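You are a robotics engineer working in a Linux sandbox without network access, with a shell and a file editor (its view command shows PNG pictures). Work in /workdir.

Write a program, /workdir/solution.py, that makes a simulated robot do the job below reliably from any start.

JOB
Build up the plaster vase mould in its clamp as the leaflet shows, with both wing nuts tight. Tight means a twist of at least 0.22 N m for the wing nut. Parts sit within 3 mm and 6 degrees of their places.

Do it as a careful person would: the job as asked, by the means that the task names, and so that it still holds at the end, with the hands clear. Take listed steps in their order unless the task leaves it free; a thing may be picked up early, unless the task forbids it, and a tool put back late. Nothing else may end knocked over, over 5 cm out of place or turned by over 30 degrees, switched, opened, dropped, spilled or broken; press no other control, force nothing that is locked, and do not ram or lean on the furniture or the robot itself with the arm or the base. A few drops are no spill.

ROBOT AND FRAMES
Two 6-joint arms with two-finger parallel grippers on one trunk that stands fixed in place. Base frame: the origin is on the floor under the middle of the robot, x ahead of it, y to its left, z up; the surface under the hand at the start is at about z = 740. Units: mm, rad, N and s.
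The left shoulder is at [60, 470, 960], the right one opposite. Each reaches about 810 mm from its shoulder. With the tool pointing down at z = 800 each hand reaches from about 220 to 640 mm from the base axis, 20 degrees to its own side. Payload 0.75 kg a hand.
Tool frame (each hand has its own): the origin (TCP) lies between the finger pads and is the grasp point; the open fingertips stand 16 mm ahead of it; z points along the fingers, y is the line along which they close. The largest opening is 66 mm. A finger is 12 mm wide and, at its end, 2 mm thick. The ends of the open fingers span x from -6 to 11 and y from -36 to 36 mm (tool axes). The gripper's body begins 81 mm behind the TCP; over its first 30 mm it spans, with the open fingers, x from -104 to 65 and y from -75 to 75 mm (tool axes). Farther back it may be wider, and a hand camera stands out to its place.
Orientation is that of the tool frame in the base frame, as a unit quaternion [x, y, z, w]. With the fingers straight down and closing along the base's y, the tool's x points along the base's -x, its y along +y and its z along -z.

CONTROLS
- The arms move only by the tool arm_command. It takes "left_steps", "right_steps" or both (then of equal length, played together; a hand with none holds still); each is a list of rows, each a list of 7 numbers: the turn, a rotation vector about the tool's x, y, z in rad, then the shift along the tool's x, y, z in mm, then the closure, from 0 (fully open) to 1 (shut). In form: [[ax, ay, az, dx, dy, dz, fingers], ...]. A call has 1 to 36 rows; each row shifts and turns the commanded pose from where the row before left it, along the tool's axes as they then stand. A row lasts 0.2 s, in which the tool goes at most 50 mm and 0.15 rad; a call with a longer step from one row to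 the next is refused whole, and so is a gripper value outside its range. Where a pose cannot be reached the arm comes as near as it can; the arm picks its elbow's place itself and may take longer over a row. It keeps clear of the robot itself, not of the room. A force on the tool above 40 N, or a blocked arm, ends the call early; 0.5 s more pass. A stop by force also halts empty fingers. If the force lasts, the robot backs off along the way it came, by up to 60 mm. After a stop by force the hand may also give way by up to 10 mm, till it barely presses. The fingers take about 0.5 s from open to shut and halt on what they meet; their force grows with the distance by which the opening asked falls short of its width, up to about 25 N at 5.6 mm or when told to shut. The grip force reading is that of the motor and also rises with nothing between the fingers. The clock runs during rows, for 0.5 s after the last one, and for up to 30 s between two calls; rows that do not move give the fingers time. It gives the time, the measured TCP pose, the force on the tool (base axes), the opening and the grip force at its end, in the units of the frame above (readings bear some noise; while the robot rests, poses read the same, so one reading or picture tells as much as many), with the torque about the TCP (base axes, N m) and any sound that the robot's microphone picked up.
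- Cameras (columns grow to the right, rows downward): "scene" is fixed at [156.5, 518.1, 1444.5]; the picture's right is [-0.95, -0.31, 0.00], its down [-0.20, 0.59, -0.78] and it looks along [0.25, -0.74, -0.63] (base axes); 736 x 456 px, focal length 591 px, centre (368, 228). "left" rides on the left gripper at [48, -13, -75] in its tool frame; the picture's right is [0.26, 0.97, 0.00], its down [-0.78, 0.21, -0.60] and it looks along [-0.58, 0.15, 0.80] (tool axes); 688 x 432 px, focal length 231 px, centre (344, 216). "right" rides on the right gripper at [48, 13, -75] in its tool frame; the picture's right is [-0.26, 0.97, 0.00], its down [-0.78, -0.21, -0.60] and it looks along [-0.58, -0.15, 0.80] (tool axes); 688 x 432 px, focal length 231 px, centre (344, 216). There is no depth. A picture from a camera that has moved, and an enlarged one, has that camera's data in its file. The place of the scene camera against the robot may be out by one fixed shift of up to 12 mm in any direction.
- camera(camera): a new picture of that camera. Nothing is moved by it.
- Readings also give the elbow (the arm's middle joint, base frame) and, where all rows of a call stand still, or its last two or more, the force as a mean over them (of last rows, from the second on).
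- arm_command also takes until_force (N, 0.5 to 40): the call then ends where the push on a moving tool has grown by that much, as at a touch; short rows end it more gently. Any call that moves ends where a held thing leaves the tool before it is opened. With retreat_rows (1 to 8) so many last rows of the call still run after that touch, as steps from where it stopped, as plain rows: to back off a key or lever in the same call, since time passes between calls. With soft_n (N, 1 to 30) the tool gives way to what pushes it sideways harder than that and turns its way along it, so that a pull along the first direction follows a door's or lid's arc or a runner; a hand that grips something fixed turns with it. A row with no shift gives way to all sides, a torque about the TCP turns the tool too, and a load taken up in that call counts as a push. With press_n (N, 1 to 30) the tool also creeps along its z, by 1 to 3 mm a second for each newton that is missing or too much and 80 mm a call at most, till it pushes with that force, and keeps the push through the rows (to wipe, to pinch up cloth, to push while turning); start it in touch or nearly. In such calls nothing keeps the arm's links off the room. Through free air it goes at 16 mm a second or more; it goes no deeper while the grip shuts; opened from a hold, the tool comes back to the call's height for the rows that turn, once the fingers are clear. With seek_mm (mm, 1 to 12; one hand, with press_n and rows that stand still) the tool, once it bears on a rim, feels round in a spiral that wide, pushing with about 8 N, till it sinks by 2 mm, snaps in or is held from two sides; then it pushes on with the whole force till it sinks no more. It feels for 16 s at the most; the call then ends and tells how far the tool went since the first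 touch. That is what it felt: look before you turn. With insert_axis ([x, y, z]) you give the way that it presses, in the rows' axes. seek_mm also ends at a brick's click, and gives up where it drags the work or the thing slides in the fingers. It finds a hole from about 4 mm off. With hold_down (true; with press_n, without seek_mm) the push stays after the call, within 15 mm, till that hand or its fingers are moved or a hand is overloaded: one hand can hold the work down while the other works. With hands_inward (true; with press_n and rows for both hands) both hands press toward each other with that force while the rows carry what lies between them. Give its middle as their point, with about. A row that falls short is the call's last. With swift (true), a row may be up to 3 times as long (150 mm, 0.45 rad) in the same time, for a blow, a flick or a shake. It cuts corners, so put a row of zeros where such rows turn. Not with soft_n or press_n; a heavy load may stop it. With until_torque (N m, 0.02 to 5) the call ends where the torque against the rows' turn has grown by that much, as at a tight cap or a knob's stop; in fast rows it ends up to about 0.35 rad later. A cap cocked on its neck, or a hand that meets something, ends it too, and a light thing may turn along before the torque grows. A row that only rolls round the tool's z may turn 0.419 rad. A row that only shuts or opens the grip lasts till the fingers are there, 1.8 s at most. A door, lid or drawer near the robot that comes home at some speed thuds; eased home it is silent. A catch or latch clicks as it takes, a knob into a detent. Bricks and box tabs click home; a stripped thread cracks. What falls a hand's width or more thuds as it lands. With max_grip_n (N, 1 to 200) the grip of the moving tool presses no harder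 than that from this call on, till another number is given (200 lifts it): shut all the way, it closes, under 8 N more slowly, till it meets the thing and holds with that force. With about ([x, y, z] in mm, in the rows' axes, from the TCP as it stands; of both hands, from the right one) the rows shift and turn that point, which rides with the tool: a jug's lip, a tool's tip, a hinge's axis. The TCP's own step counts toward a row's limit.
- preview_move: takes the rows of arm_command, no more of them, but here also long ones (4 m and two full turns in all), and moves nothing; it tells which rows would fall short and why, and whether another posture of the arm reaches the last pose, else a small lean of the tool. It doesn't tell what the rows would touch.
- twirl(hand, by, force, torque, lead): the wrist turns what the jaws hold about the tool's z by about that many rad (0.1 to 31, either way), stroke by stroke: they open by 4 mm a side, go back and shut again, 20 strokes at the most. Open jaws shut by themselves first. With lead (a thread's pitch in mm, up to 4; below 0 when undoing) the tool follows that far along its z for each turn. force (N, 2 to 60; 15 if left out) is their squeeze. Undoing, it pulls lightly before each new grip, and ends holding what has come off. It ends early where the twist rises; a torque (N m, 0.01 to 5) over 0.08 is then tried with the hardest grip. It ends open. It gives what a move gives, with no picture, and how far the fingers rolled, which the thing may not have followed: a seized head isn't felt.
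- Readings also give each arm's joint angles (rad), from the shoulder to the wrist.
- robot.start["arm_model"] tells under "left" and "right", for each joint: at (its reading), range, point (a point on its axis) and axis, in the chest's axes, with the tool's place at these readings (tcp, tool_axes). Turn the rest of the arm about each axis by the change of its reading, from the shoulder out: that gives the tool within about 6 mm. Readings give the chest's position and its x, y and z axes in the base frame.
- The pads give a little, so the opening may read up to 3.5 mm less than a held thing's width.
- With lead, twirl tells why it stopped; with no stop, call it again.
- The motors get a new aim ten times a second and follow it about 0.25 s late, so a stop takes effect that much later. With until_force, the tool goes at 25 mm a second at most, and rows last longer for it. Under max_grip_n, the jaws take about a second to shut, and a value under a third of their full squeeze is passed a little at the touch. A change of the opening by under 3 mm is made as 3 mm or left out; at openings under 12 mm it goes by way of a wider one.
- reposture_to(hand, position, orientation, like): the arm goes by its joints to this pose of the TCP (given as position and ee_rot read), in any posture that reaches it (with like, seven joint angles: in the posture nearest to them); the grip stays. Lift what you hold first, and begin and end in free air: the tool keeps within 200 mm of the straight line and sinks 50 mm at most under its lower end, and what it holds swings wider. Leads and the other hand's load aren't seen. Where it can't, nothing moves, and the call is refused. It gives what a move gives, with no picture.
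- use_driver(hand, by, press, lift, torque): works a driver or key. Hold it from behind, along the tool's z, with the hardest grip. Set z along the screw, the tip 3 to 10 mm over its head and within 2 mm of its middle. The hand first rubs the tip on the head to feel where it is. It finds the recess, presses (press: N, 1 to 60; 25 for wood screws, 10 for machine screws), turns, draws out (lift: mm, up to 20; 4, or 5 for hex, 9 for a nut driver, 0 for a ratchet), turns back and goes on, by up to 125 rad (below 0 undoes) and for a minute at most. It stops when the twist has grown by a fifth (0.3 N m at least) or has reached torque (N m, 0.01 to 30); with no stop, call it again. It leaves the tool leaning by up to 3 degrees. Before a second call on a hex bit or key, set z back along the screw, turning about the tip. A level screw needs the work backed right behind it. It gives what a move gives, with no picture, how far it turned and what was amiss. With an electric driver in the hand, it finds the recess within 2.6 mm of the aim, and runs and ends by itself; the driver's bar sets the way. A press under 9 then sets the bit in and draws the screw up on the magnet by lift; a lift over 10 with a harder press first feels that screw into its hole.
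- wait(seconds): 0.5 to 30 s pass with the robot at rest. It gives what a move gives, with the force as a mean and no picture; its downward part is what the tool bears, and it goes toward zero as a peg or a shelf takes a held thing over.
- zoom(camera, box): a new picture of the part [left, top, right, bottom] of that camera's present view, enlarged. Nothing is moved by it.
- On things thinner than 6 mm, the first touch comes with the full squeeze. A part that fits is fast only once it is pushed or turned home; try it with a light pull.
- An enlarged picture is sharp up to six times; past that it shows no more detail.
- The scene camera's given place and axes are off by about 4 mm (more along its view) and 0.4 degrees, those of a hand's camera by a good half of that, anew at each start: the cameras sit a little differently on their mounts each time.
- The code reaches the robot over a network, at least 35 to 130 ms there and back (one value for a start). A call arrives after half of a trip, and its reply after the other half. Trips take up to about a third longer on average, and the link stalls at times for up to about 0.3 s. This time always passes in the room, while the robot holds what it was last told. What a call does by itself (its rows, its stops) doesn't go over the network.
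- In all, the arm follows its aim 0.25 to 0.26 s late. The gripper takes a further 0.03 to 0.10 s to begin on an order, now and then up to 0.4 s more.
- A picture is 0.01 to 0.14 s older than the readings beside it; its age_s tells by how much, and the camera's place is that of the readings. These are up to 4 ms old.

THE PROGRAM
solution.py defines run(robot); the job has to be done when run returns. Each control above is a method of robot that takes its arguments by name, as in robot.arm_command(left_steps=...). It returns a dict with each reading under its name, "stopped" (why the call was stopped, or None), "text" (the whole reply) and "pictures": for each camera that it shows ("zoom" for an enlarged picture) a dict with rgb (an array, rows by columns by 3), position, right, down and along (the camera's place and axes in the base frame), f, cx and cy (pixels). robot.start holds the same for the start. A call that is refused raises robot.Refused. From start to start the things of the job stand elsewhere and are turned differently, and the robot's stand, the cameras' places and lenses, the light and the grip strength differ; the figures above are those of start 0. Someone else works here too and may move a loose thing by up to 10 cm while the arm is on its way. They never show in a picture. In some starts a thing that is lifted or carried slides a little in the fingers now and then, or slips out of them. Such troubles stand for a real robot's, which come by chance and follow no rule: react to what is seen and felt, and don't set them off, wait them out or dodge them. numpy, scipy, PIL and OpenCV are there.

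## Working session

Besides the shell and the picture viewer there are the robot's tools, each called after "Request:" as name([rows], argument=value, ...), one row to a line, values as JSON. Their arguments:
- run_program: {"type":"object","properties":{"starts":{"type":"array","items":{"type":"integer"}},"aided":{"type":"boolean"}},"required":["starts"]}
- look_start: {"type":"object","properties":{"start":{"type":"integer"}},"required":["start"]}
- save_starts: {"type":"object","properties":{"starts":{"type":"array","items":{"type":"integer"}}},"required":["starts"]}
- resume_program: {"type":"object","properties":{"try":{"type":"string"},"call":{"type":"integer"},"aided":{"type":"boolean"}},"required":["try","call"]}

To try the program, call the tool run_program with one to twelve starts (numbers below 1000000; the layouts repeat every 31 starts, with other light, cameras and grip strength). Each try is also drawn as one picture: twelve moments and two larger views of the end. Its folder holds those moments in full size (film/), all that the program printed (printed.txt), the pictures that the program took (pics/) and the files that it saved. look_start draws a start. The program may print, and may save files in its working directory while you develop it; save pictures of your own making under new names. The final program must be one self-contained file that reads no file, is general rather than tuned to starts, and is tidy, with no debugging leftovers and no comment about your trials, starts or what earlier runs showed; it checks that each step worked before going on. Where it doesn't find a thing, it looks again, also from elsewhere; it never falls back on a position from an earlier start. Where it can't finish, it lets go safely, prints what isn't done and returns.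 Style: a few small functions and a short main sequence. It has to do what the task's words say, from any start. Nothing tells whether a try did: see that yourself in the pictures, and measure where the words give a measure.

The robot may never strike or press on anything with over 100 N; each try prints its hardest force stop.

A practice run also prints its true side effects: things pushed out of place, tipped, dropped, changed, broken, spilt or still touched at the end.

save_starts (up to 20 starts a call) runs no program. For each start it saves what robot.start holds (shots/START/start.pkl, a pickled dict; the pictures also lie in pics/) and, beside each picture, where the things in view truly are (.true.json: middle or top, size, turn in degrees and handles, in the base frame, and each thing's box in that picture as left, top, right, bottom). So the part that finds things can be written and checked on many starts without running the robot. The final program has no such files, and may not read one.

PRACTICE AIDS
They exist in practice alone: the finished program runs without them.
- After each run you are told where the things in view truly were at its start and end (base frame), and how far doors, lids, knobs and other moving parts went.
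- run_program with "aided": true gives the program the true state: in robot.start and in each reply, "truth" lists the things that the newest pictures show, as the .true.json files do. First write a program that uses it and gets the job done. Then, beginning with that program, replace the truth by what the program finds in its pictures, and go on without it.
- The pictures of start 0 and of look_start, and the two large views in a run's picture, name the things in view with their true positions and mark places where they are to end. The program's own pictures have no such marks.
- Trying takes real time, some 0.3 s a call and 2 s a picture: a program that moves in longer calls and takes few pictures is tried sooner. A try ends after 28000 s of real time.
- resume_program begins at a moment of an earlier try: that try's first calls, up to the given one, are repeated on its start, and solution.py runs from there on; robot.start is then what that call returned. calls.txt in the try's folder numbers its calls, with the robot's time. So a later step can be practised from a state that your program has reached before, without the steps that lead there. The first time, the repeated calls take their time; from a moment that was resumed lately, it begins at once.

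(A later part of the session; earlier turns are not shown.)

```bash
cd /workdir; ls; ls src dev; cat build.sh; wc -l src/*
```

```text
bak
build.sh
dev
pics
runs
shots
solution.py
src
start0
dev:
bench.py
bias.py
bias2.py
crop.py
e1.py
e2.py
e3.py
e4.py
e5.py
e6.py
fitgeo.py
geo.pkl
geo0.py
hand.pkl
harness.py
jq.py
kin0.py
lay.pkl
lib0.py
mont.py
off.py
res.py
state.py
sub.py
sum.sh
tdet.py
tplan.py
tplan2.py
tr.py
truth.py
vis0.py
why.py
x1.py
x2.py
x3.py
x4.py
x5.py

src:
s1_geom.py
s2_shapes.py
s3_arm.py
s4_vision.py
s5_world.py
s6_search.py
s7_plan.py
s8_skills.py
s9_main.py
#!/bin/bash
cd /workdir; cat src/s[0-9]*.py "$@" > solution.py; python3 -c "import ast;ast.parse(open('solution.py').read())"; python3 -m pyflakes solution.py 2>/dev/null | head; wc -l solution.py
   92 src/s1_geom.py
  207 src/s2_shapes.py
  187 src/s3_arm.py
  119 src/s4_vision.py
  138 src/s5_world.py
   90 src/s6_search.py
  292 src/s7_plan.py
  421 src/s8_skills.py
   93 src/s9_main.py
 1639 total
```

```bash
cd /workdir; cat src/s1*.py src/s2*.py src/s3*.py
```

```text
"""Builds the plaster vase mould in its clamp and tightens both wing nuts.

Every part has a small edge model. The hand cameras fit these models, and one
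filter keeps both the parts' poses and each arm's true kinematics up to date.
Units: mm and rad. Poses are 4 x 4 matrices, or stacks of them.
"""
import collections
import contextlib
import functools
import itertools

import cv2
import numpy as np
from numpy.linalg import inv, norm
from scipy.spatial import ConvexHull
from scipy.spatial.transform import Rotation

TABLE = 740.0
OPEN = 66.0
TIPS = np.array([3.0, 0, 12])
ROD_X, ROD_TOP = 82.0, 162.0
SNUG, TIGHT = .25, .4
X, Y, Z = 0, 1, 2
PI = np.pi
DEG = PI / 180


class Trouble(Exception):
    """A step did not work."""


class Slid(Trouble):
    """The held thing has moved in the fingers, so that its way has to be planned anew."""


# ------------------------------------------------------------------ poses

def shift(x=0.0, y=0.0, z=0.0):
    p = np.stack(np.broadcast_arrays(x, y, z), -1)
    T = np.tile(np.eye(4), p.shape[:-1] + (1, 1))
    T[..., :3, 3] = p
    return T


def turn(axis, angle):
    T = np.tile(np.eye(4), np.shape(angle) + (1, 1))
    i, j = (axis + 1) % 3, (axis + 2) % 3
    T[..., i, i] = T[..., j, j] = np.cos(angle)
    T[..., j, i] = np.sin(angle)
    T[..., i, j] = -T[..., j, i]
    return T


def pose(v):
    """Pose from a shift and a rotation vector."""
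    v = np.array(v, float)
    T = shift(v[..., 0], v[..., 1], v[..., 2])
    T[..., :3, :3] = Rotation.from_rotvec(v[..., 3:]).as_matrix()
    return T


def vector(T):
    """Shift and rotation vector of a pose."""
    return np.concatenate([T[..., :3, 3], Rotation.from_matrix(T[..., :3, :3]).as_rotvec()], -1)


def nudge(T, v):
    """T shifted, and turned about its own origin, along the outer axes."""
    D = pose(v)
    out = D @ T
    out[..., :3, 3] = T[..., :3, 3] + D[..., :3, 3]
    return out


def apply(T, points):
    return points @ np.swapaxes(T[..., :3, :3], -1, -2) + T[..., None, :3, 3]


def line(A, B, step=5.0):
    """Poses along the straight way from A to B, without A."""
    v = np.r_[B[:3, 3] - A[:3, 3], vector(B @ inv(A))[3:]]
    n = int(max(norm(v[:3]), 150 * norm(v[3:])) / step) + 1
    return nudge(A, np.arange(1, n + 1)[:, None] / n * v)


def heading(T):
    return np.arctan2(T[..., 1, 0], T[..., 0, 0])


def wrap(angle, period=2 * PI):
    return (angle + period / 2) % period - period / 2


# ----------------------------------------------------------------- shapes

def rect(x0, x1, y0, y1, z):
    return np.array([[x0, y0, z], [x1, y0, z], [x1, y1, z], [x0, y1, z]], float)


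def box(a, b, z):
    return rect(-a, a, -b, b, z)


def ring(r, z, x=0, y=0, n=24):
    a = np.arange(n) * 2 * PI / n
    return np.c_[x + r * np.cos(a), y + r * np.sin(a), np.full(n, z)]


def sample(a, b, step):
    """Points along the segments from a to b, and the segment that each lies on."""
    counts = np.maximum(1, np.round(norm(b - a, axis=1) / step)).astype(int)
    i = np.repeat(np.arange(len(a)), counts)
    t = np.concatenate([(np.arange(c) + .5) / c for c in counts])
    return a[i] + t[:, None] * (b - a)[i], i


class Shape:
    """Edges for the cameras to match, and convex solids that hide and obstruct."""

    def __init__(self, colour=None, top=np.inf):
        self.colour, self.top = colour, top
        self.edges, self.solids, self.corners, self.wires = [], [], [], []

    def outline(self, points, facing=(0, 0, 1), closed=True):
        """Edges drawn on a face."""
        points = np.array(points, float)
        pairs = list(zip(points, np.roll(points, -1, 0)))
        self.edges += [(a, b, facing, facing, True) for a, b in (pairs if closed else pairs[:-1])]

    def block(self, low, high, edges="", solid=True, hole=False):
        """The solid between two rings. edges names its Low, High and Side edges that show;
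        a small letter stands for those that show only in outline."""
        middle = (low.mean(0) + high.mean(0)) / 2
        sides = np.cross(np.roll(low, -1, 0) - low, high - low)
        sides *= np.sign(((low - middle) * sides).sum(1))[:, None] * (-1 if hole else 1)
        up = np.tile(high.mean(0) - middle, (len(low), 1))
        kinds = {"l": (low, np.roll(low, -1, 0), sides, -up), "h": (high, np.roll(high, -1, 0), sides, up),
                 "s": (low, high, sides, np.roll(sides, 1, 0))}
        for letter in edges:
            self.edges += [(*edge, letter.isupper()) for edge in zip(*kinds[letter.lower()])]
        if solid and not hole:
            corners = np.vstack([low, high])
            planes = np.unique(ConvexHull(corners).equations.round(4), axis=0)
            self.solids.append((planes, corners.min(0), corners.max(0)))
            self.corners.append(corners)
            self.wires += [sample(a, b, 7)[0] for a, b, _, _ in kinds.values()] + [corners]

    def done(self, step=2.0):
        self.wire = np.vstack(self.wires)
        self.low, self.high = self.wire.min(0), self.wire.max(0)
        self.middle = (self.low + self.high) / 2
        self.radius = norm(self.wire - self.middle, axis=1).max()
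        if self.edges:
            a, b, one, other, sharp = (np.array(column) for column in zip(*self.edges))
            points, i = sample(a, b, step)
            mixed = np.argsort(np.arange(len(i)) * .618034 % 1)
            i, self.points, self.step = i[mixed], points[mixed], step
            self.edge, self.along = i, ((b - a) / norm(b - a, axis=1)[:, None])[i]
            self.faces, self.sharp = np.array([one[i], other[i]], float), sharp[i]
        return self

    def facing(self, eye, which=slice(None)):
        """Which edge points are turned towards an eye, or each of several."""
        one, other = (eye @ F.T > (F * self.points[which]).sum(1) for F in self.faces[:, which])
        return (one != other) | (one & self.sharp[which])

    def hides(self, points, eye, grow=-.15):
        hidden = np.zeros(len(points), bool)
        for planes, _, _ in self.solids:
            a, b = (p @ planes[:, :3].T + planes[:, 3] - grow for p in (points, eye))
            t = a / np.where(a == b, 1e-9, a - b)
            enter = np.where(a > 0, np.where(b > 0, 2, t), 0).max(1)
            hidden |= enter < np.where((a <= 0) & (b > 0), t, 1).min(1)
        return hidden

    def gaps(self, points, limit):
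        """For each row of points, about its least distance from the solids, if under limit."""
        gaps = np.full(len(points), float(limit))
        rows, columns = np.nonzero(((points > self.low - limit) & (points < self.high + limit)).all(-1))
        points = points[rows, columns]
        for planes, low, high in self.solids:
            near = ((points > low - limit) & (points < high + limit)).all(-1)
            np.minimum.at(gaps, rows[near], (points[near] @ planes[:, :3].T + planes[:, 3]).max(1))
        return gaps


def clamp_shape():
    s = Shape("wood", top=18)
    s.block(box(104.1, 61.7, 0), box(104.1, 61.7, 17.5), "LHS")
    s.block(box(66.9, 51, 17.5), box(66.9, 51, 25.6), "LHS")
    s.outline(box(58.8, 43, 25.6))
    for x in (-ROD_X, ROD_X):
        s.block(ring(3.8, 24, x, n=12), ring(3.8, 132, x, n=12), "s")
        s.block(ring(3.7, 139, x, n=12), ring(3.7, ROD_TOP - .7, x, n=12), "hs")
        for z in (17.5, 132):
            s.block(ring(7.4, z, x, n=6), ring(7.4, z + 6.6, x, n=6), "LHs")
        for y in (-49.1, 49.1):
            s.outline(ring(3.8, 18.5, 92.2 * np.sign(x), y, 12))
    return s.done()


def foot_shape():
    s = Shape("plaster", top=18)
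    s.block(box(56, 40, 0), box(56, 40, 17.4), "LS")
    s.block(ring(18, 17.4), ring(18, 27.1), "LHs")
    for side in (-1, 1):
        s.block(rect(side * 44.7, side * 56, -40, 40, 17.4), rect(side * 45.7, side * 56, -40, 40, 24.4), "HS")
        s.outline([[-44.7, side * 40, 17.4], [44.7, side * 40, 17.4]], closed=False)
    return s.done()


def half_shape():
    s = Shape("plaster")
    levels = [(44, 40, 0), (44, 40, 44.4), (41.1, 37.2, 44.4), (41.1, 37.2, 61.5), (39.2, 35.2, 80)]
    for low, high, edges in ((0, 1, "LS"), (2, 3, "S"), (3, 4, "S")):
        s.block(*(rect(-x, x, 0, y, z) for x, y, z in (levels[low], levels[high])), edges, solid=low == 0)
    for side in (-1, 1):
        s.block(rect(side * 15, side * 40.5, 0, 36.6, 44), rect(side * 15, side * 39.2, 0, 35.2, 80))
    s.block(rect(-15, 15, 15, 36.6, 44), rect(-15, 15, 15, 35.2, 80))
    s.outline(rect(-44, 44, 0, 40, 44.4)[[1, 2, 3, 0]], closed=False)
    s.outline([*rect(-39.2, 39.2, 0, 35.2, 80)[[1, 2, 3, 0]], [-36.5, 0, 80], [-32.5, 4, 80], [-28.5, 0, 80],
               *ring(15.3, 79)[12::-1], [28.8, 0, 80], [32.5, -3.7, 80], [36.2, 0, 80]])
    s.outline([[32.5, -3.7, 0], [32.5, -3.7, 80]], (0, -1, 0), closed=False)
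    return s.done()


def band_shape():
    s = Shape("blue")
    s.block(box(45.6, 41.5, 0), box(45.6, 41.5, 16), "lhs", solid=False)
    s.block(box(42.5, 38.4, 0), box(42.5, 38.4, 16), "lh", hole=True)
    for side in (-1, 1):
        for wall in ((-45.6, 45.6, side * 38.4, side * 41.5), (side * 42.5, side * 45.6, -41.5, 41.5)):
            s.block(rect(*wall, 0), rect(*wall, 16))
        s.block(*(rect(-5.75, 5.75, side * 40.5, side * 61, z) for z in (0, 16)), "lhs")
    return s.done()


def collar_shape():
    s = Shape("plaster")
    s.block(ring(27.05, 7.5, n=36), ring(27.05, 29, n=36), "LHs")
    s.block(ring(14.5, 0), ring(14.5, 7.5), "ls")
    s.outline(ring(19, 29))
    return s.done()


def bar_shape():
    s = Shape("wood")
    s.block(box(100, 23, 0), box(100, 23, 14), "LHS")
    for r, x in ((5, -ROD_X), (14, 0), (5, ROD_X)):
        s.outline(ring(r, 14, x))
        s.outline(ring(r, 0, x), (0, 0, -1))
    return s.done()


def nut_shape():
    s = Shape("brass")
    s.block(ring(8.45, 0), ring(8.45, 11), "lhs")
    s.outline(ring(4.3, 11, n=12))
    s.outline(ring(4.3, 0, n=12), (0, 0, -1))
    wing = (7.5, 3), (17.3, 8.3), (19.1, 18.1), (17.6, 20.6), (12.3, 20.3), (7.25, 11.6)
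    for side in (-1, 1):
        s.block(*(np.array([[side * x, y, z] for x, z in wing]) for y in (-1.8, 1.8)), "lhs")
    return s.done(1.0)


@functools.lru_cache(64)
def finger_shape(opening):
    """The fingers in their tool frame."""
    s = Shape()
    levels = [(-1.7, 8, 0, 1.8, 16.44), (-16.1, 16.1, 4, 19.9, -24), (-23.5, 19, 4.5, 25, -36),
              (-29, 28, 5.5, 26.5, -46), (-29, 28, 5.5, 26.5, -56), (-20, 20, 3, 26.5, -76)]
    for side in (-1, 1):
        rings = [rect(x0, x1, side * (opening / 2 + y0), side * (opening / 2 + y1), z) for x0, x1, y0, y1, z in levels]
        for k in range(len(rings) - 1):
            s.block(rings[k], rings[k + 1], "" if k else "ls")
    return s.done(1.0)


def body_shape():
    """The gripper's body, its camera and the wrist in the tool frame, with a margin."""
    s = Shape()
    for x0, x1, y, z0, z1 in ((-28, 33, 79, -77, -105), (-48, 48, 45, -97, -245),
                              (-110, -45, 27, -93, -155), (40, 71, 33, -65, -112)):
        s.block(rect(x0, x1, -y, y, z0), rect(x0, x1, -y, y, z1))
    return s.done()


@functools.lru_cache(4)
def fence_shape(back):
    """Room kept free round the work, measured from the clamp along the base's axes: the leaflets
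    from back onwards, the other tools on the left and the slab roller on the right."""
    s = Shape()
    s.block(rect(back, 400, -265, 165, 0), rect(back + 135, 400, -265, 165, 270))
    s.block(rect(260, 400, 165, 600, 0), rect(165, 400, 165, 600, 275))
    for *ground, height in ((-110, 260, 320, 600, 35), (38, 72, 363, 397, 189),
                            (39, 74, -700, -266, 102), (60, 400, -700, -360, 140)):
        s.block(rect(*ground, 0), rect(*ground, height))
    s.wires = s.corners
    return s.done()

# ------------------------------------------------------------------- arms

class Arm:
    """One arm: its kinematics, what is known of their errors, and its motion."""

    SPREAD = np.r_[[.05] * 6, [.05] * 4, [4] * 3, [.008] * 3, 1.8, 1.8, 4, [.005] * 3, [1] * 3, [.004] * 3]
    ZERO, FLEX, BASE, MOUNT, DRIFT = slice(0, 6), slice(6, 10), slice(10, 16), slice(16, 22), slice(22, 28)
    SAG, PLAY = np.array([0, -.008, 0, 0, 0, 0]), np.array([.003, .019, .005, .004, .004, .003])

    def __init__(self, robot, side):
        self.robot, self.side, self.sign, self.view = robot, side, 1 if side == "left" else -1, None
        start, model = robot.start, robot.start["arm_model"][side]
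        shoulder, elbow, wrist = np.array(model["point"])[[1, 3, 5]]
        self.base = shift(*(shoulder + start["chest position"]))
        self.links = norm(elbow - shoulder), norm(wrist - elbow), norm(model["tcp"] - wrist)
        self.error = np.zeros(len(self.SPREAD))
        self.read(start)
        joints = [0, 1, 3, 4, 5, 6]
        zero = (self.q - np.array(start[side + "_joint angles"])[joints]) * [0, 1, 1, 0, 0, 0]
        self.low, self.high = np.array(model["range"])[joints].T + zero + [[.07], [-.07]]
        self.low[[2, 4]] = .22, .3
        self.aim, self.closure, self.held, self.grasp = self.q.copy(), 0.0, None, None
        self.sag, self.way = self.SAG, np.zeros(6)
        self.lens = inv(self.forward(self.q)) @ camera_pose(start["pictures"][side])

    def frames(self, q):
        """Frames of the shoulder, elbow, forearm, wrist and tool at joint angles q."""
        q = np.moveaxis(q, -1, 0)
        shoulder = self.base @ turn(Z, q[0]) @ turn(Y, q[1])
        elbow = shoulder @ shift(z=self.links[0]) @ turn(Y, q[2])
        forearm = elbow @ shift(z=self.links[1]) @ turn(Z, q[3])
        wrist = forearm @ turn(Y, q[4])
        return shoulder, elbow, forearm, wrist, wrist @ turn(Z, q[5]) @ shift(z=self.links[2])

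    def forward(self, q):
        return self.frames(q)[-1]

    def inverse(self, T):
        a, b, hand = self.links
        x, y, z = np.moveaxis(T[..., :3, 3] - hand * T[..., :3, 2] - self.base[:3, 3], -1, 0)
        bend = np.arccos(np.clip((x * x + y * y + z * z - a * a - b * b) / (2 * a * b), -1, 1))
        pan = np.arctan2(y, x)
        lift = np.arctan2(np.hypot(x, y), z) - np.arctan2(b * np.sin(bend), a + b * np.cos(bend))
        W = turn(Y, -lift - bend) @ turn(Z, -pan) @ T
        return np.stack([pan, lift, bend, np.arctan2(W[..., 1, 2], W[..., 0, 2]),
                         np.arccos(np.clip(W[..., 2, 2], -1, 1)), np.arctan2(W[..., 2, 1], -W[..., 2, 0])], -1)

    def slack(self, q, error):
        """How far the joints truly stand from their readings: wrong zeros and bending under weight."""
        frames = self.frames(q)
        weight = frames[-1][..., :3, 3] - 120 * frames[-1][..., :3, 2]
        lever = [(np.cross(weight - F[..., :3, 3], [0, 0, -1]) * F[..., :3, axis]).sum(-1)
                 for F, axis in zip(frames, (Y, Y, Z, Y))]
        out = error[..., self.ZERO] + 0 * q
        out[..., 1:5] += error[..., self.FLEX] * np.stack(lever, -1) / 500
        return out

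    def footing(self, error):
        return self.base @ pose(error[..., self.BASE]) @ inv(self.base)

    def tool(self, q=None, error=None):
        """True pose of the tool at readings q."""
        q, error = self.q if q is None else q, self.error if error is None else error
        return self.footing(error) @ self.forward(q + self.slack(q, error)) @ pose(error[..., self.DRIFT])

    def joints(self, T):
        """Readings at which the tool truly stands at T, and whether the arm can go there."""
        true = self.inverse(inv(self.footing(self.error)) @ T @ inv(pose(self.error[self.DRIFT])))
        q = true - self.slack(true - self.slack(true, self.error), self.error)
        return q, ((q > self.low) & (q < self.high)).all(-1) & (true[..., 2] > .1)

    def read(self, reply):
        T = shift(*reply[self.side + "_position"])
        T[:3, :3] = Rotation.from_quat(reply[self.side + "_ee_rot"]).as_matrix()
        self.reply, self.q = reply, self.inverse(T)
        self.width, self.twist = reply[self.side + "_gripper_width"], -T[:3, 2] @ reply[self.side + "_ft_torque"]

    def rows(self, aim):
        """Rows that take the joints' aim to a new one."""
        limit = .4 if np.allclose(aim[:5], self.aim[:5], atol=1e-9) else .14
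        for count in itertools.count(2):
            T = self.forward(np.linspace(self.aim, aim, count))
            steps = vector(inv(T[:-1]) @ T[1:]).round(7)
            if norm(steps[:, :3], axis=1).max() < 45 and norm(steps[:, 3:], axis=1).max() < limit:
                self.aim = np.array(aim)
                return [[*v[3:], *v[:3], self.closure] for v in steps.tolist()]

    def send(self, aims, **options):
        """Plays joint aims as rows. Returns why it was stopped, or None."""
        rows = [row for aim in aims for row in self.rows(aim)]
        for i in range(0, len(rows), 36):
            self.read(self.robot.arm_command(**{self.side + "_steps": rows[i:i + 36]}, **options))
            if self.reply["stopped"]:
                self.aim = self.q.copy()
                return self.reply["stopped"]
        return None

    def lag(self):
        """How far the joints rest from their aim, beyond their friction."""
        return self.aim - self.q - self.PLAY * self.way

    def settle(self, share):
        """Learns the sag in free air. Too large a lag means that the robot has changed the aim itself."""
        self.sag = self.sag + share * (self.lag() - self.sag)
        if (abs(self.lag() - self.SAG) > [.02, .045, .03, .025, .025, .025]).any():
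            self.aim, self.sag = self.aim - self.lag() + self.SAG, self.SAG

    def follow(self, path, touching=False, **options):
        """Drives the joints along a path, aiming past it by their friction and sag."""
        aims = []
        for step, q in zip(np.diff([self.q, *path], axis=0), path):
            self.way = np.clip(self.way + step / .002, -1, 1)
            aims.append(q + self.sag + self.PLAY * self.way)
        stopped = self.send([*aims, aims[-1]], **options)
        if stopped and not options:
            raise Trouble(f"the {self.side} arm was stopped: {stopped}")
        if not stopped and not touching:
            self.settle(.6)
        return stopped

    def move(self, *poses, step=8.0, **options):
        """Goes straight from pose to pose."""
        poses = [self.tool(), *poses]
        path, possible = self.joints(np.concatenate([line(A, B, step) for A, B in zip(poses, poses[1:])]))
        if abs(np.diff([self.q, *path], axis=0)).max() > 1 or not np.isfinite(path).all():
            raise Trouble(f"the {self.side} arm cannot go straight there")
        return self.follow(np.clip(path, self.low - [.03, .03, .1, .03, .1, .03], self.high + .03), **options)

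    def offset(self, T, point, q=None):
        """The shift of a point of the tool, and the turn, that would bring the tool to T."""
        now = self.tool(q)
        return np.concatenate([(apply(T, point[None]) - apply(now, point[None]))[..., 0, :],
                               vector(T @ inv(now))[..., 3:]], -1)

    def trim(self, T, point, within, tries=8):
        """Corrects the pose until each part of its offset lies within the given bounds.
        The joints move by jerks, so the finer ones do most of it."""
        jerk = np.array([.003, .006, .013, .006, .009, .005])
        for _ in range(tries):
            miss = self.offset(T, point) / within
            if abs(miss).max() < 1 or abs(self.lag() - self.sag).max() > .035:
                break
            J = (miss - self.offset(T, point, self.q + 1e-4 * np.eye(6)) / within).T / 1e-4
            choices = []
            for used in itertools.product((0, 1), repeat=6):
                K = J * used
                step = np.linalg.solve(K.T @ K + 200 * np.eye(6), K.T @ miss)
                left = ((miss - K @ step) ** 2).sum() + ((K * jerk) ** 2).sum() / 12 + 200 * step @ step
                choices.append((left, used, step))
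            step = min(choices[1:])[2]
            step *= min(1, .04 / abs(step).max())
            way = np.where(abs(step) > 1e-6, np.sign(step), self.way)
            aim = self.aim + step + self.PLAY * (way - self.way)
            self.way = way
            if self.send([aim, aim]):
                raise Trouble(f"the {self.side} arm was stopped: {self.reply['stopped']}")
        return abs(self.offset(T, point) / within).max() < 1

    def raised(self, q, up):
        """Joints q with the hand raised by the shoulder alone, which moves it without sideways jerks."""
        return q - np.multiply.outer(up, np.eye(6)[1]) / norm((self.forward(q) - self.base)[:2, 3])

    def sink(self, depth):
        """Lowers the hand by the shoulder alone, till it has gone that deep or bears lightly on something."""
        floor = self.tool()[2, 3] - depth
        self.follow(self.raised(self.q, -np.linspace(0, depth, int(abs(depth) / 2) + 2)[1:]), touching=True)
        for _ in range(2):
            if self.tool()[2, 3] > floor + 1.5:
                self.send(self.raised(self.aim, [-1.5, -3, -3]))

    def roll(self, by, **options):
        """Turns the last joint alone, slowly. Returns why it was stopped, or None."""
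        turns = np.linspace(0, by, int(abs(by) / .13) + 2)[1:]
        self.way[5] = np.sign(by)
        return self.send(self.aim + np.outer([*turns, by], np.eye(6)[5]), **options)

    def grip(self, opening, force=200):
        self.closure = float(np.clip(1 - opening / OPEN, 0, 1))
        self.send([self.aim] * 3, max_grip_n=force)


def camera_pose(picture):
    T = shift(*picture["position"])
    T[:3, :3] = Rotation.from_matrix(np.transpose([picture[k] for k in ("right", "down", "along")])).as_matrix()
    return T
```

```bash
cd /workdir; cat src/s4*.py src/s5*.py src/s6*.py
```

```text
# ----------------------------------------------------------------- vision

class View:
    """One picture, prepared for matching edges."""

    def __init__(self, picture):
        self.f, self.centre = picture["f"], np.array([picture["cx"], picture["cy"]]) - .5
        self.rgb = cv2.GaussianBlur(np.asarray(picture["rgb"], np.float32), (0, 0), .7) + 4
        self.image = 16 * np.sqrt(self.rgb)
        self.size = np.array(self.rgb.shape[1::-1])
        smooth = cv2.GaussianBlur(self.image, (0, 0), .8).clip(0, 255).astype(np.uint8)
        gx, gy = (cv2.Sobel(smooth, cv2.CV_32F, *d) for d in ((1, 0), (0, 1)))
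        slope = np.arctan2(2 * (gx * gy).sum(2), (gx * gx - gy * gy).sum(2)) / 2 + PI / 2
        edge = cv2.Canny(smooth, 16, 28, L2gradient=True) > 0
        self.distance = np.array([cv2.distanceTransform(
            np.uint8(~(edge & (abs(wrap(slope - k * PI / 8, PI)) < .3))), cv2.DIST_L2, 3) for k in range(8)])

    def project(self, points):
        return self.f * points[..., :2] / np.maximum(points[..., 2:], 1) + self.centre

    def inside(self, pixels):
        return ((pixels > 3) & (pixels < self.size - 4)).all(-1)

    def index(self, pixels):
        return tuple(np.moveaxis(np.clip(pixels + .5, 0, self.size - 1).astype(int), -1, 0)[::-1])

    def trace(self, shape, M, which):
        """Pixels of some edge points of a shape at camera poses M, and the edges' directions there."""
        pixels = self.project(apply(M, shape.points[which]))
        return pixels, self.project(apply(M, shape.points[which] + shape.along[which])) - pixels

    def closeness(self, shape, M, which, blur):
        """For each pose and edge point: from 0 to 1, how near an edge of the same direction lies."""
        pixels, along = self.trace(shape, M, which)
        slope = np.round(np.arctan2(along[..., 1], along[..., 0]) * 8 / PI).astype(int) % 8
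        return self.inside(pixels) / (1 + (self.distance[(slope, *self.index(pixels))] / blur) ** 2)

    def match(self, shape, M, which, reach):
        """For each edge point: how many pixels off the nearest clear edge lies, how clear it is,
        and how that offset changes as the shape moves."""
        pixels, along = self.trace(shape, M, which)
        spacing = norm(along, axis=1) + 1e-9
        along /= spacing[:, None]
        normal = along[:, ::-1] * [1, -1]
        k = np.arange(-reach - 1.5, reach + 1.6, .5)
        across = pixels[:, None] + k[:, None] * normal[:, None]
        profile = sum(cv2.remap(self.image, np.float32(across + s * along[:, None]), None, cv2.INTER_LINEAR,
                                borderMode=cv2.BORDER_REPLICATE) for s in (-1.5, 0, 1.5)) / 3
        step = norm(profile[:, 2:] - profile[:, :-2], axis=2) / 3 ** .5
        before, here, after, k = step[:, :-2], step[:, 1:-1], step[:, 2:], k[2:-2]
        merit = (here >= after) * (here > before) * (here > 2) * np.sqrt(np.minimum(here, 25))
        merit = merit * np.exp(-.5 * (k / (.6 * reach)) ** 2)
        best = np.arange(len(pixels)), merit.argmax(1)
        a, b, c = before[best], here[best], after[best]
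        offset = k[best[1]] + .5 * np.clip(.5 * (a - c) / np.minimum(a - 2 * b + c, -1e-6), -1, 1)
        weight = (merit[best] > 0) * np.sqrt(np.minimum(b, 12) / 12) * np.minimum(1, spacing * shape.step / 4)
        P = apply(M, shape.points[which])
        pull = np.c_[normal, -(normal * P[:, :2]).sum(1) / P[:, 2]] * self.f / P[:, 2:] @ M[:3, :3]
        return offset, weight, np.c_[pull, np.cross(shape.points[which], pull)]


def visible(view, shape, M, blockers):
    """Edge points of a shape that the picture shows. blockers are (shape, camera pose, margin)."""
    points = apply(M, shape.points)
    which = np.flatnonzero(shape.facing(inv(M)[:3, 3]) & (points[:, 2] > 20) & view.inside(view.project(points)))
    for other, N, margin in [(shape, M, -.15), *blockers]:
        back = inv(N)
        which = which[~other.hides(apply(back, points[which]), back[:3, 3], margin)]
    return which


def climb(view, shape, M, root, which):
    """Coarse search among the poses M @ pose(root @ u), with u of unit spread. Returns the best u."""
    random, best = np.random.default_rng(0), np.zeros((1, 6))
    pixels = view.trace(shape, M @ pose(np.vstack([np.zeros(6), root.T])), which[:60])[0]
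    spread = np.sqrt(((pixels[1:] - pixels[0]) ** 2).sum((0, 2)).mean())
    width = 1.0
    while spread * width > 1.5:
        count = int(np.clip(150 * spread * width, 300, 4000))
        u = np.vstack([best, best[random.integers(len(best), size=count)] + width * random.normal(size=(count, 6))])
        score = view.closeness(shape, M @ pose(u @ root.T), which[:120], 1 + spread * width / 5).mean(1)
        best = u[np.argsort(.004 * (u * u).sum(1) - score)[:12]]
        width /= 2
    return best[0]


def normal_equations(offset, weight, J, edge):
    """Least squares for matched edge points, of which those on one edge share part of their error."""
    A, shared = np.c_[J, offset], weight * (np.unique(edge)[:, None] == edge)
    N = A.T * weight @ A - (shared @ A).T / (shared.sum(1) + .25 ** -2) @ (shared @ A)
    return N[:6, :6], N[:6, 6]


Fit = collections.namedtuple("Fit", "H b support evidence")


def fit(view, shape, M, covariance, blockers, first_blockers):
    """Fits a shape, thought to lie at camera pose M. Gives the information matrix and vector for its
    offset from M and the share of its edges found; or None if it is out of sight."""
    which = visible(view, shape, M, first_blockers)
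    if len(which) < 25:
        return None
    root = np.linalg.cholesky(covariance + 1e-12 * np.eye(6))
    u = climb(view, shape, M, root, which)
    for reach in (4, 3, 2.5, 2, 2):
        found = M @ pose(root @ u)
        if reach in (4, 2.5):
            which = visible(view, shape, found, blockers)
            if len(which) < 25:
                return None
        offset, weight, J = view.match(shape, found, which, reach)
        support = np.mean((weight > 0) & (abs(offset) < 1.2))
        H, b = normal_equations(offset, weight / (1 + (offset / (.35 * reach)) ** 2) ** 2 / .5 ** 2, J, shape.edge[which])
        b = b + H @ root @ u
        u = np.linalg.solve(root.T @ H @ root + np.eye(6), root.T @ b)
    trust = inv(np.eye(6) + H * np.repeat([.15, .0015], 3) ** 2)
    return Fit(trust @ H, trust @ b, support, (support - .5) * len(which))


# ------------------------------------------------------------------ world

LYING = shift(z=8.45) @ turn(X, PI / 2)
NUT_RESTS = [LYING, np.eye(4), LYING @ turn(Z, .36), LYING @ turn(Z, -.36),
             shift(y=-11) @ turn(X, .6) @ shift(y=11) @ LYING]


class Thing:
    """A part. Its pose is in the base frame, or in its holder's tool frame; None while it is lost.
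    rests are the ways it can lie on the table; until it is disturbed it lies in the first."""

    def __init__(self, name, shape, rests=(np.eye(4),), wobble=.2):
        self.name, self.shape, self.rests, self.wobble = name, shape, rests, wobble
        self.pose = self.holder = self.slot = None
        self.support, self.placed, self.disturbed = 0.0, False, False

    def on_table(self, spread):
        """Spread of its pose where it lies loose."""
        tilt = self.wobble if self.disturbed else .2
        return [spread, spread, max(.2, tilt / 15), tilt, tilt, spread + tilt]


class World:
    """What is known of the arms and the things, with one covariance for all of it."""

    def __init__(self, robot):
        self.robot = robot
        self.arms = [Arm(robot, side) for side in ("right", "left")]
        self.clamp, self.foot = Thing("clamp", clamp_shape()), Thing("foot piece", foot_shape())
        self.halves = [Thing("mould half", half_shape()) for _ in range(2)]
        self.band, self.collar = Thing("band", band_shape()), Thing("collar", collar_shape())
        self.bar = Thing("bar", bar_shape())
        self.nuts = [Thing("wing nut", nut_shape(), NUT_RESTS, 12) for _ in range(2)]
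        self.things = [self.clamp, self.bar, self.band, self.foot, *self.halves, self.collar, *self.nuts]
        self.fingers = Thing("fingers", None)
        start = 0
        for item in [*self.arms, *self.things, self.fingers]:
            item.slot = np.arange(start, start + (len(Arm.SPREAD) if item in self.arms else 6))
            start += len(item.slot)
        self.covariance = np.diag(np.r_[Arm.SPREAD, Arm.SPREAD, np.zeros(start - 2 * len(Arm.SPREAD))] ** 2)
        self.back = 136
        self.last = {arm: arm.tool() for arm in self.arms}

    def put(self, thing, T, spread, holder=None):
        """Takes a thing to be at T, give or take spread (mm along, degrees about the outer axes)."""
        thing.pose, thing.holder = T, holder
        self.covariance[thing.slot, :] = self.covariance[:, thing.slot] = 0
        self.loosen(thing, spread)

    def loosen(self, thing, spread):
        """Allows for a thing having moved; one that is held turns about the fingertips."""
        root = np.diag(np.array(spread) * np.repeat([1, DEG], 3))
        if thing.holder:
            root[3:, :3] = np.cross(root[3:, 3:], thing.pose[:3, 3] - TIPS)
        self.covariance[np.ix_(thing.slot, thing.slot)] += root.T @ root

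    def where(self, thing):
        return thing.holder.tool() @ thing.pose if thing.holder else thing.pose

    def camera(self, arm):
        return arm.tool() @ arm.lens @ pose(arm.error[Arm.MOUNT])

    def other(self, arm):
        return self.arms[arm is self.arms[0]]

    def relative(self, arm, thing):
        """A thing's pose before an arm's camera, and how it changes with the filter's state."""
        slots = np.r_[self.arms[0].slot, self.arms[1].slot, thing.slot]
        steps = 1e-5 * np.eye(len(slots) + 1, len(slots), -1)
        error = {a: a.error + steps[:, a.slot] for a in self.arms}
        T = nudge(thing.pose, steps[:, -6:])
        if thing.holder:
            T = thing.holder.tool(error=error[thing.holder]) @ T
        M = inv(arm.tool(error=error[arm]) @ arm.lens @ pose(error[arm][:, Arm.MOUNT])) @ T
        G = np.zeros((6, len(self.covariance)))
        G[:, slots] = vector(inv(M[0]) @ M[1:]).T / 1e-5
        return M[0], G

    def blockers(self, arm, but=None):
        back = inv(self.camera(arm))
        found = [(t.shape, back @ self.where(t), .5) for t in self.things if t.pose is not None and t is not but]
        hands = [a for a in self.arms if (a.held or a is arm) and not (but is self.fingers and a is but.holder)]
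        return [(finger_shape(a.width), back @ a.tool(), 1.5) for a in hands] + found

    def measure(self, arm, view, thing, anew=False):
        """Fits one thing in a picture and, if it is there, learns from it. None if it is out of sight.
        anew also tries it as if nothing but the fingers hid it, for it may lie elsewhere than thought."""
        M, G = self.relative(arm, thing)
        blockers = self.blockers(arm, thing)
        fits = [fit(view, thing.shape, M, G @ self.covariance @ G.T, blockers, first)
                for first in (blockers, blockers[:1])[:1 + anew]]
        best = max(filter(None, fits), key=lambda found: found.evidence, default=None)
        if best is None:
            return None
        thing.support = best.support
        if best.support > .5:
            self.learn(G, best.H, best.b)
        return best.support > .5

    def learn(self, G, H, b):
        P = self.covariance
        gain = P @ G.T @ inv(np.eye(6) + H @ G @ P @ G.T)
        P = P - gain @ H @ G @ P
        self.covariance, change = (P + P.T) / 2, gain @ b
        for other in self.arms:
            other.error += change[other.slot]
        for other in self.things:
            if other.pose is not None:
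                other.pose = nudge(other.pose, change[other.slot])

    def moved(self, arm):
        """Lets the local part of an arm's error fade with the way since its last picture."""
        v = vector(inv(self.last[arm]) @ arm.tool())
        keep, slot = np.exp(-.05 - (norm(v[:3]) + 150 * norm(v[3:])) / 200), arm.slot[Arm.DRIFT]
        arm.error[Arm.DRIFT] *= keep
        self.covariance[slot, :] *= keep
        self.covariance[:, slot] *= keep
        self.covariance[slot, slot] += (1 - keep ** 2) * Arm.SPREAD[Arm.DRIFT] ** 2
        self.last[arm] = arm.tool()

    def doubt(self, arm):
        """Allows for an arm standing farther from its place than usual."""
        slot = arm.slot[Arm.DRIFT]
        self.covariance[slot, slot] += (3 * Arm.SPREAD[Arm.DRIFT]) ** 2

    def see(self, arm, view, anew=None):
        """Measures all that should be in a picture, nearest first. Returns for each thing whether it was there."""
        other, eye = self.other(arm), self.camera(arm)
        if other.held:
            self.doubt(other)
        for hand in [arm] * (not arm.held) + [other] * bool(other.held):
            self.fingers.shape = finger_shape(hand.width)
            self.put(self.fingers, np.eye(4), [.1, .1, .1, .05, .05, .05], hand)
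            self.measure(arm, view, self.fingers)
        known = sorted((t for t in self.things if t.pose is not None), key=lambda t: norm((self.where(t) - eye)[:3, 3]))
        return {thing: self.measure(arm, view, thing, thing is anew) for thing in known}


# ----------------------------------------------------------------- search

class Shot:
    """A picture with its camera's pose, split by colour for searching."""

    def __init__(self, world, arm, zone):
        view = self.view = arm.view
        self.back = inv(world.camera(arm))
        self.anchor = None if world.clamp.pose is None else self.back @ world.clamp.pose
        self.open = ~self.cover(finger_shape(arm.width), self.back @ arm.tool())
        table = view.project(apply(self.back, lattice(zone, 10, TABLE)))
        table = view.index(table[view.inside(table) & self.open[view.index(table)]])
        level = np.median(view.rgb[table], 0) if len(table[0]) else view.rgb.mean((0, 1))
        r, g, b = np.moveaxis(np.log(view.rgb / level), 2, 0)
        warm, green = r - b, g - (r + b) / 2
        self.colours = {"blue": warm < -.5, "wood": (abs(warm - .62) < .33) & (green < .13),
                        "brass": (warm > .5) & (green > .14), "plaster": (r + g + b > .6) & (abs(warm) < .22)}

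    def cover(self, shape, M):
        mask = silhouette([self.view.project(apply(M, corners)) for corners in shape.corners], self.view.size[::-1])
        return cv2.dilate(mask, np.ones((5, 5))) > 0

    def focus(self, world, colour):
        """Prepares a search for a colour, leaving out the known things that have it."""
        if self.anchor is not None:
            self.back = self.anchor @ inv(world.clamp.pose)
        self.free = self.open.copy()
        for thing in world.things:
            if thing.shape.colour == colour and thing.pose is not None and not thing.holder:
                self.free &= ~self.cover(thing.shape, self.back @ thing.pose)
        self.mask = self.colours[colour] & self.free
        self.near = cv2.dilate(np.uint8(self.mask), np.ones((7, 7))) > 0

    def votes(self, shape, T, count, blur):
        """For each pose: how many of some edge points find an edge of the right colour, and how many could."""
        M, which = self.back @ T, slice(count)
        eyes = -np.einsum("kji,kj->ki", M[:, :3, :3], M[:, :3, 3])
        pixels = self.view.project(apply(M, shape.points[which]))
        index = self.view.index(pixels)
        shown = shape.facing(eyes, which) & self.view.inside(pixels) & self.free[index]
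        found = self.view.closeness(shape, M, which, blur) * (.4 + .6 * self.near[index])
        return np.array([(found * shown).sum(1), shown.sum(1)])


def silhouette(solids, size):
    mask = np.zeros(size, np.uint8)
    for pixels in solids:
        cv2.fillConvexPoly(mask, cv2.convexHull(np.int32(pixels.clip(-9999, 9999).round())), 1)
    return mask


def lattice(zone, step, z):
    (x0, y0), (x1, y1) = zone
    x, y = np.mgrid[x0:x1:step, y0:y1:step]
    return np.c_[x.ravel(), y.ravel(), np.full(x.size, z)]


def likely_places(shape, rest, shots, zone):
    """Poses on the table at which the pictures show a patch of a thing's colour and outline."""
    centre, step = apply(rest, shape.middle[None])[0], np.clip(shape.radius / 10, 3, 7)
    points = lattice(zone, step, TABLE + min(apply(rest, shape.wire)[:, 2].max(), shape.top))
    coloured, shown = np.zeros((2, len(points)))
    for shot in shots:
        pixels = shot.view.project(apply(shot.back, points))
        inside, index = shot.view.inside(pixels), shot.view.index(pixels)
        coloured, shown = coloured + (inside & shot.mask[index]), shown + (inside & shot.free[index])
    share = (coloured / (shown + .3)).reshape(len(np.unique(points[:, 0])), -1)
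    yaws = np.linspace(0, 2 * PI, int(max(24, shape.radius / 1.8)), endpoint=False)
    turned, n = turn(Z, yaws) @ shift(*-centre[:2]) @ rest, int(1.3 * shape.radius / step)
    stamps = [silhouette([apply(T, c)[:, 1::-1] / step + n for c in shape.corners], (2 * n + 1,) * 2) for T in turned]
    match = np.array([cv2.filter2D(share, -1, s - s.mean(), borderType=cv2.BORDER_CONSTANT) for s in stamps])
    yaw, place = np.divmod(np.argsort(-match, None)[:6000], len(points))
    return shift(*points[place, :2].T, TABLE) @ turned[yaw]


def search(world, thing, shots, zone):
    """The pose on the table that explains the pictures best, and its score from 0 to 1."""
    shape, random = thing.shape, np.random.default_rng(0)
    for shot in shots:
        shot.focus(world, shape.colour)
    T = np.concatenate([likely_places(shape, rest, shots, zone) for rest in thing.rests[:None if thing.disturbed else 1]])
    for count, blur, keep, step in ((60, 3, 150, 3), (100, 2, 40, 1.5), (200, 1.5, 10, .8), (400, 1.2, 1, 0)):
        found, shown = sum(shot.votes(shape, T, count, blur) for shot in shots)
        score = found / (shown + .06 * count)
        best = np.argsort(-score)[:keep]
        steps = random.normal(size=(16 * len(best), 6)) * step * [1, 1, 0, 0, 0, 1.5 / shape.radius]
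        T = np.concatenate([T[best], nudge(np.repeat(T[best], 16, 0), steps)])
    return T[0], score.max()
```

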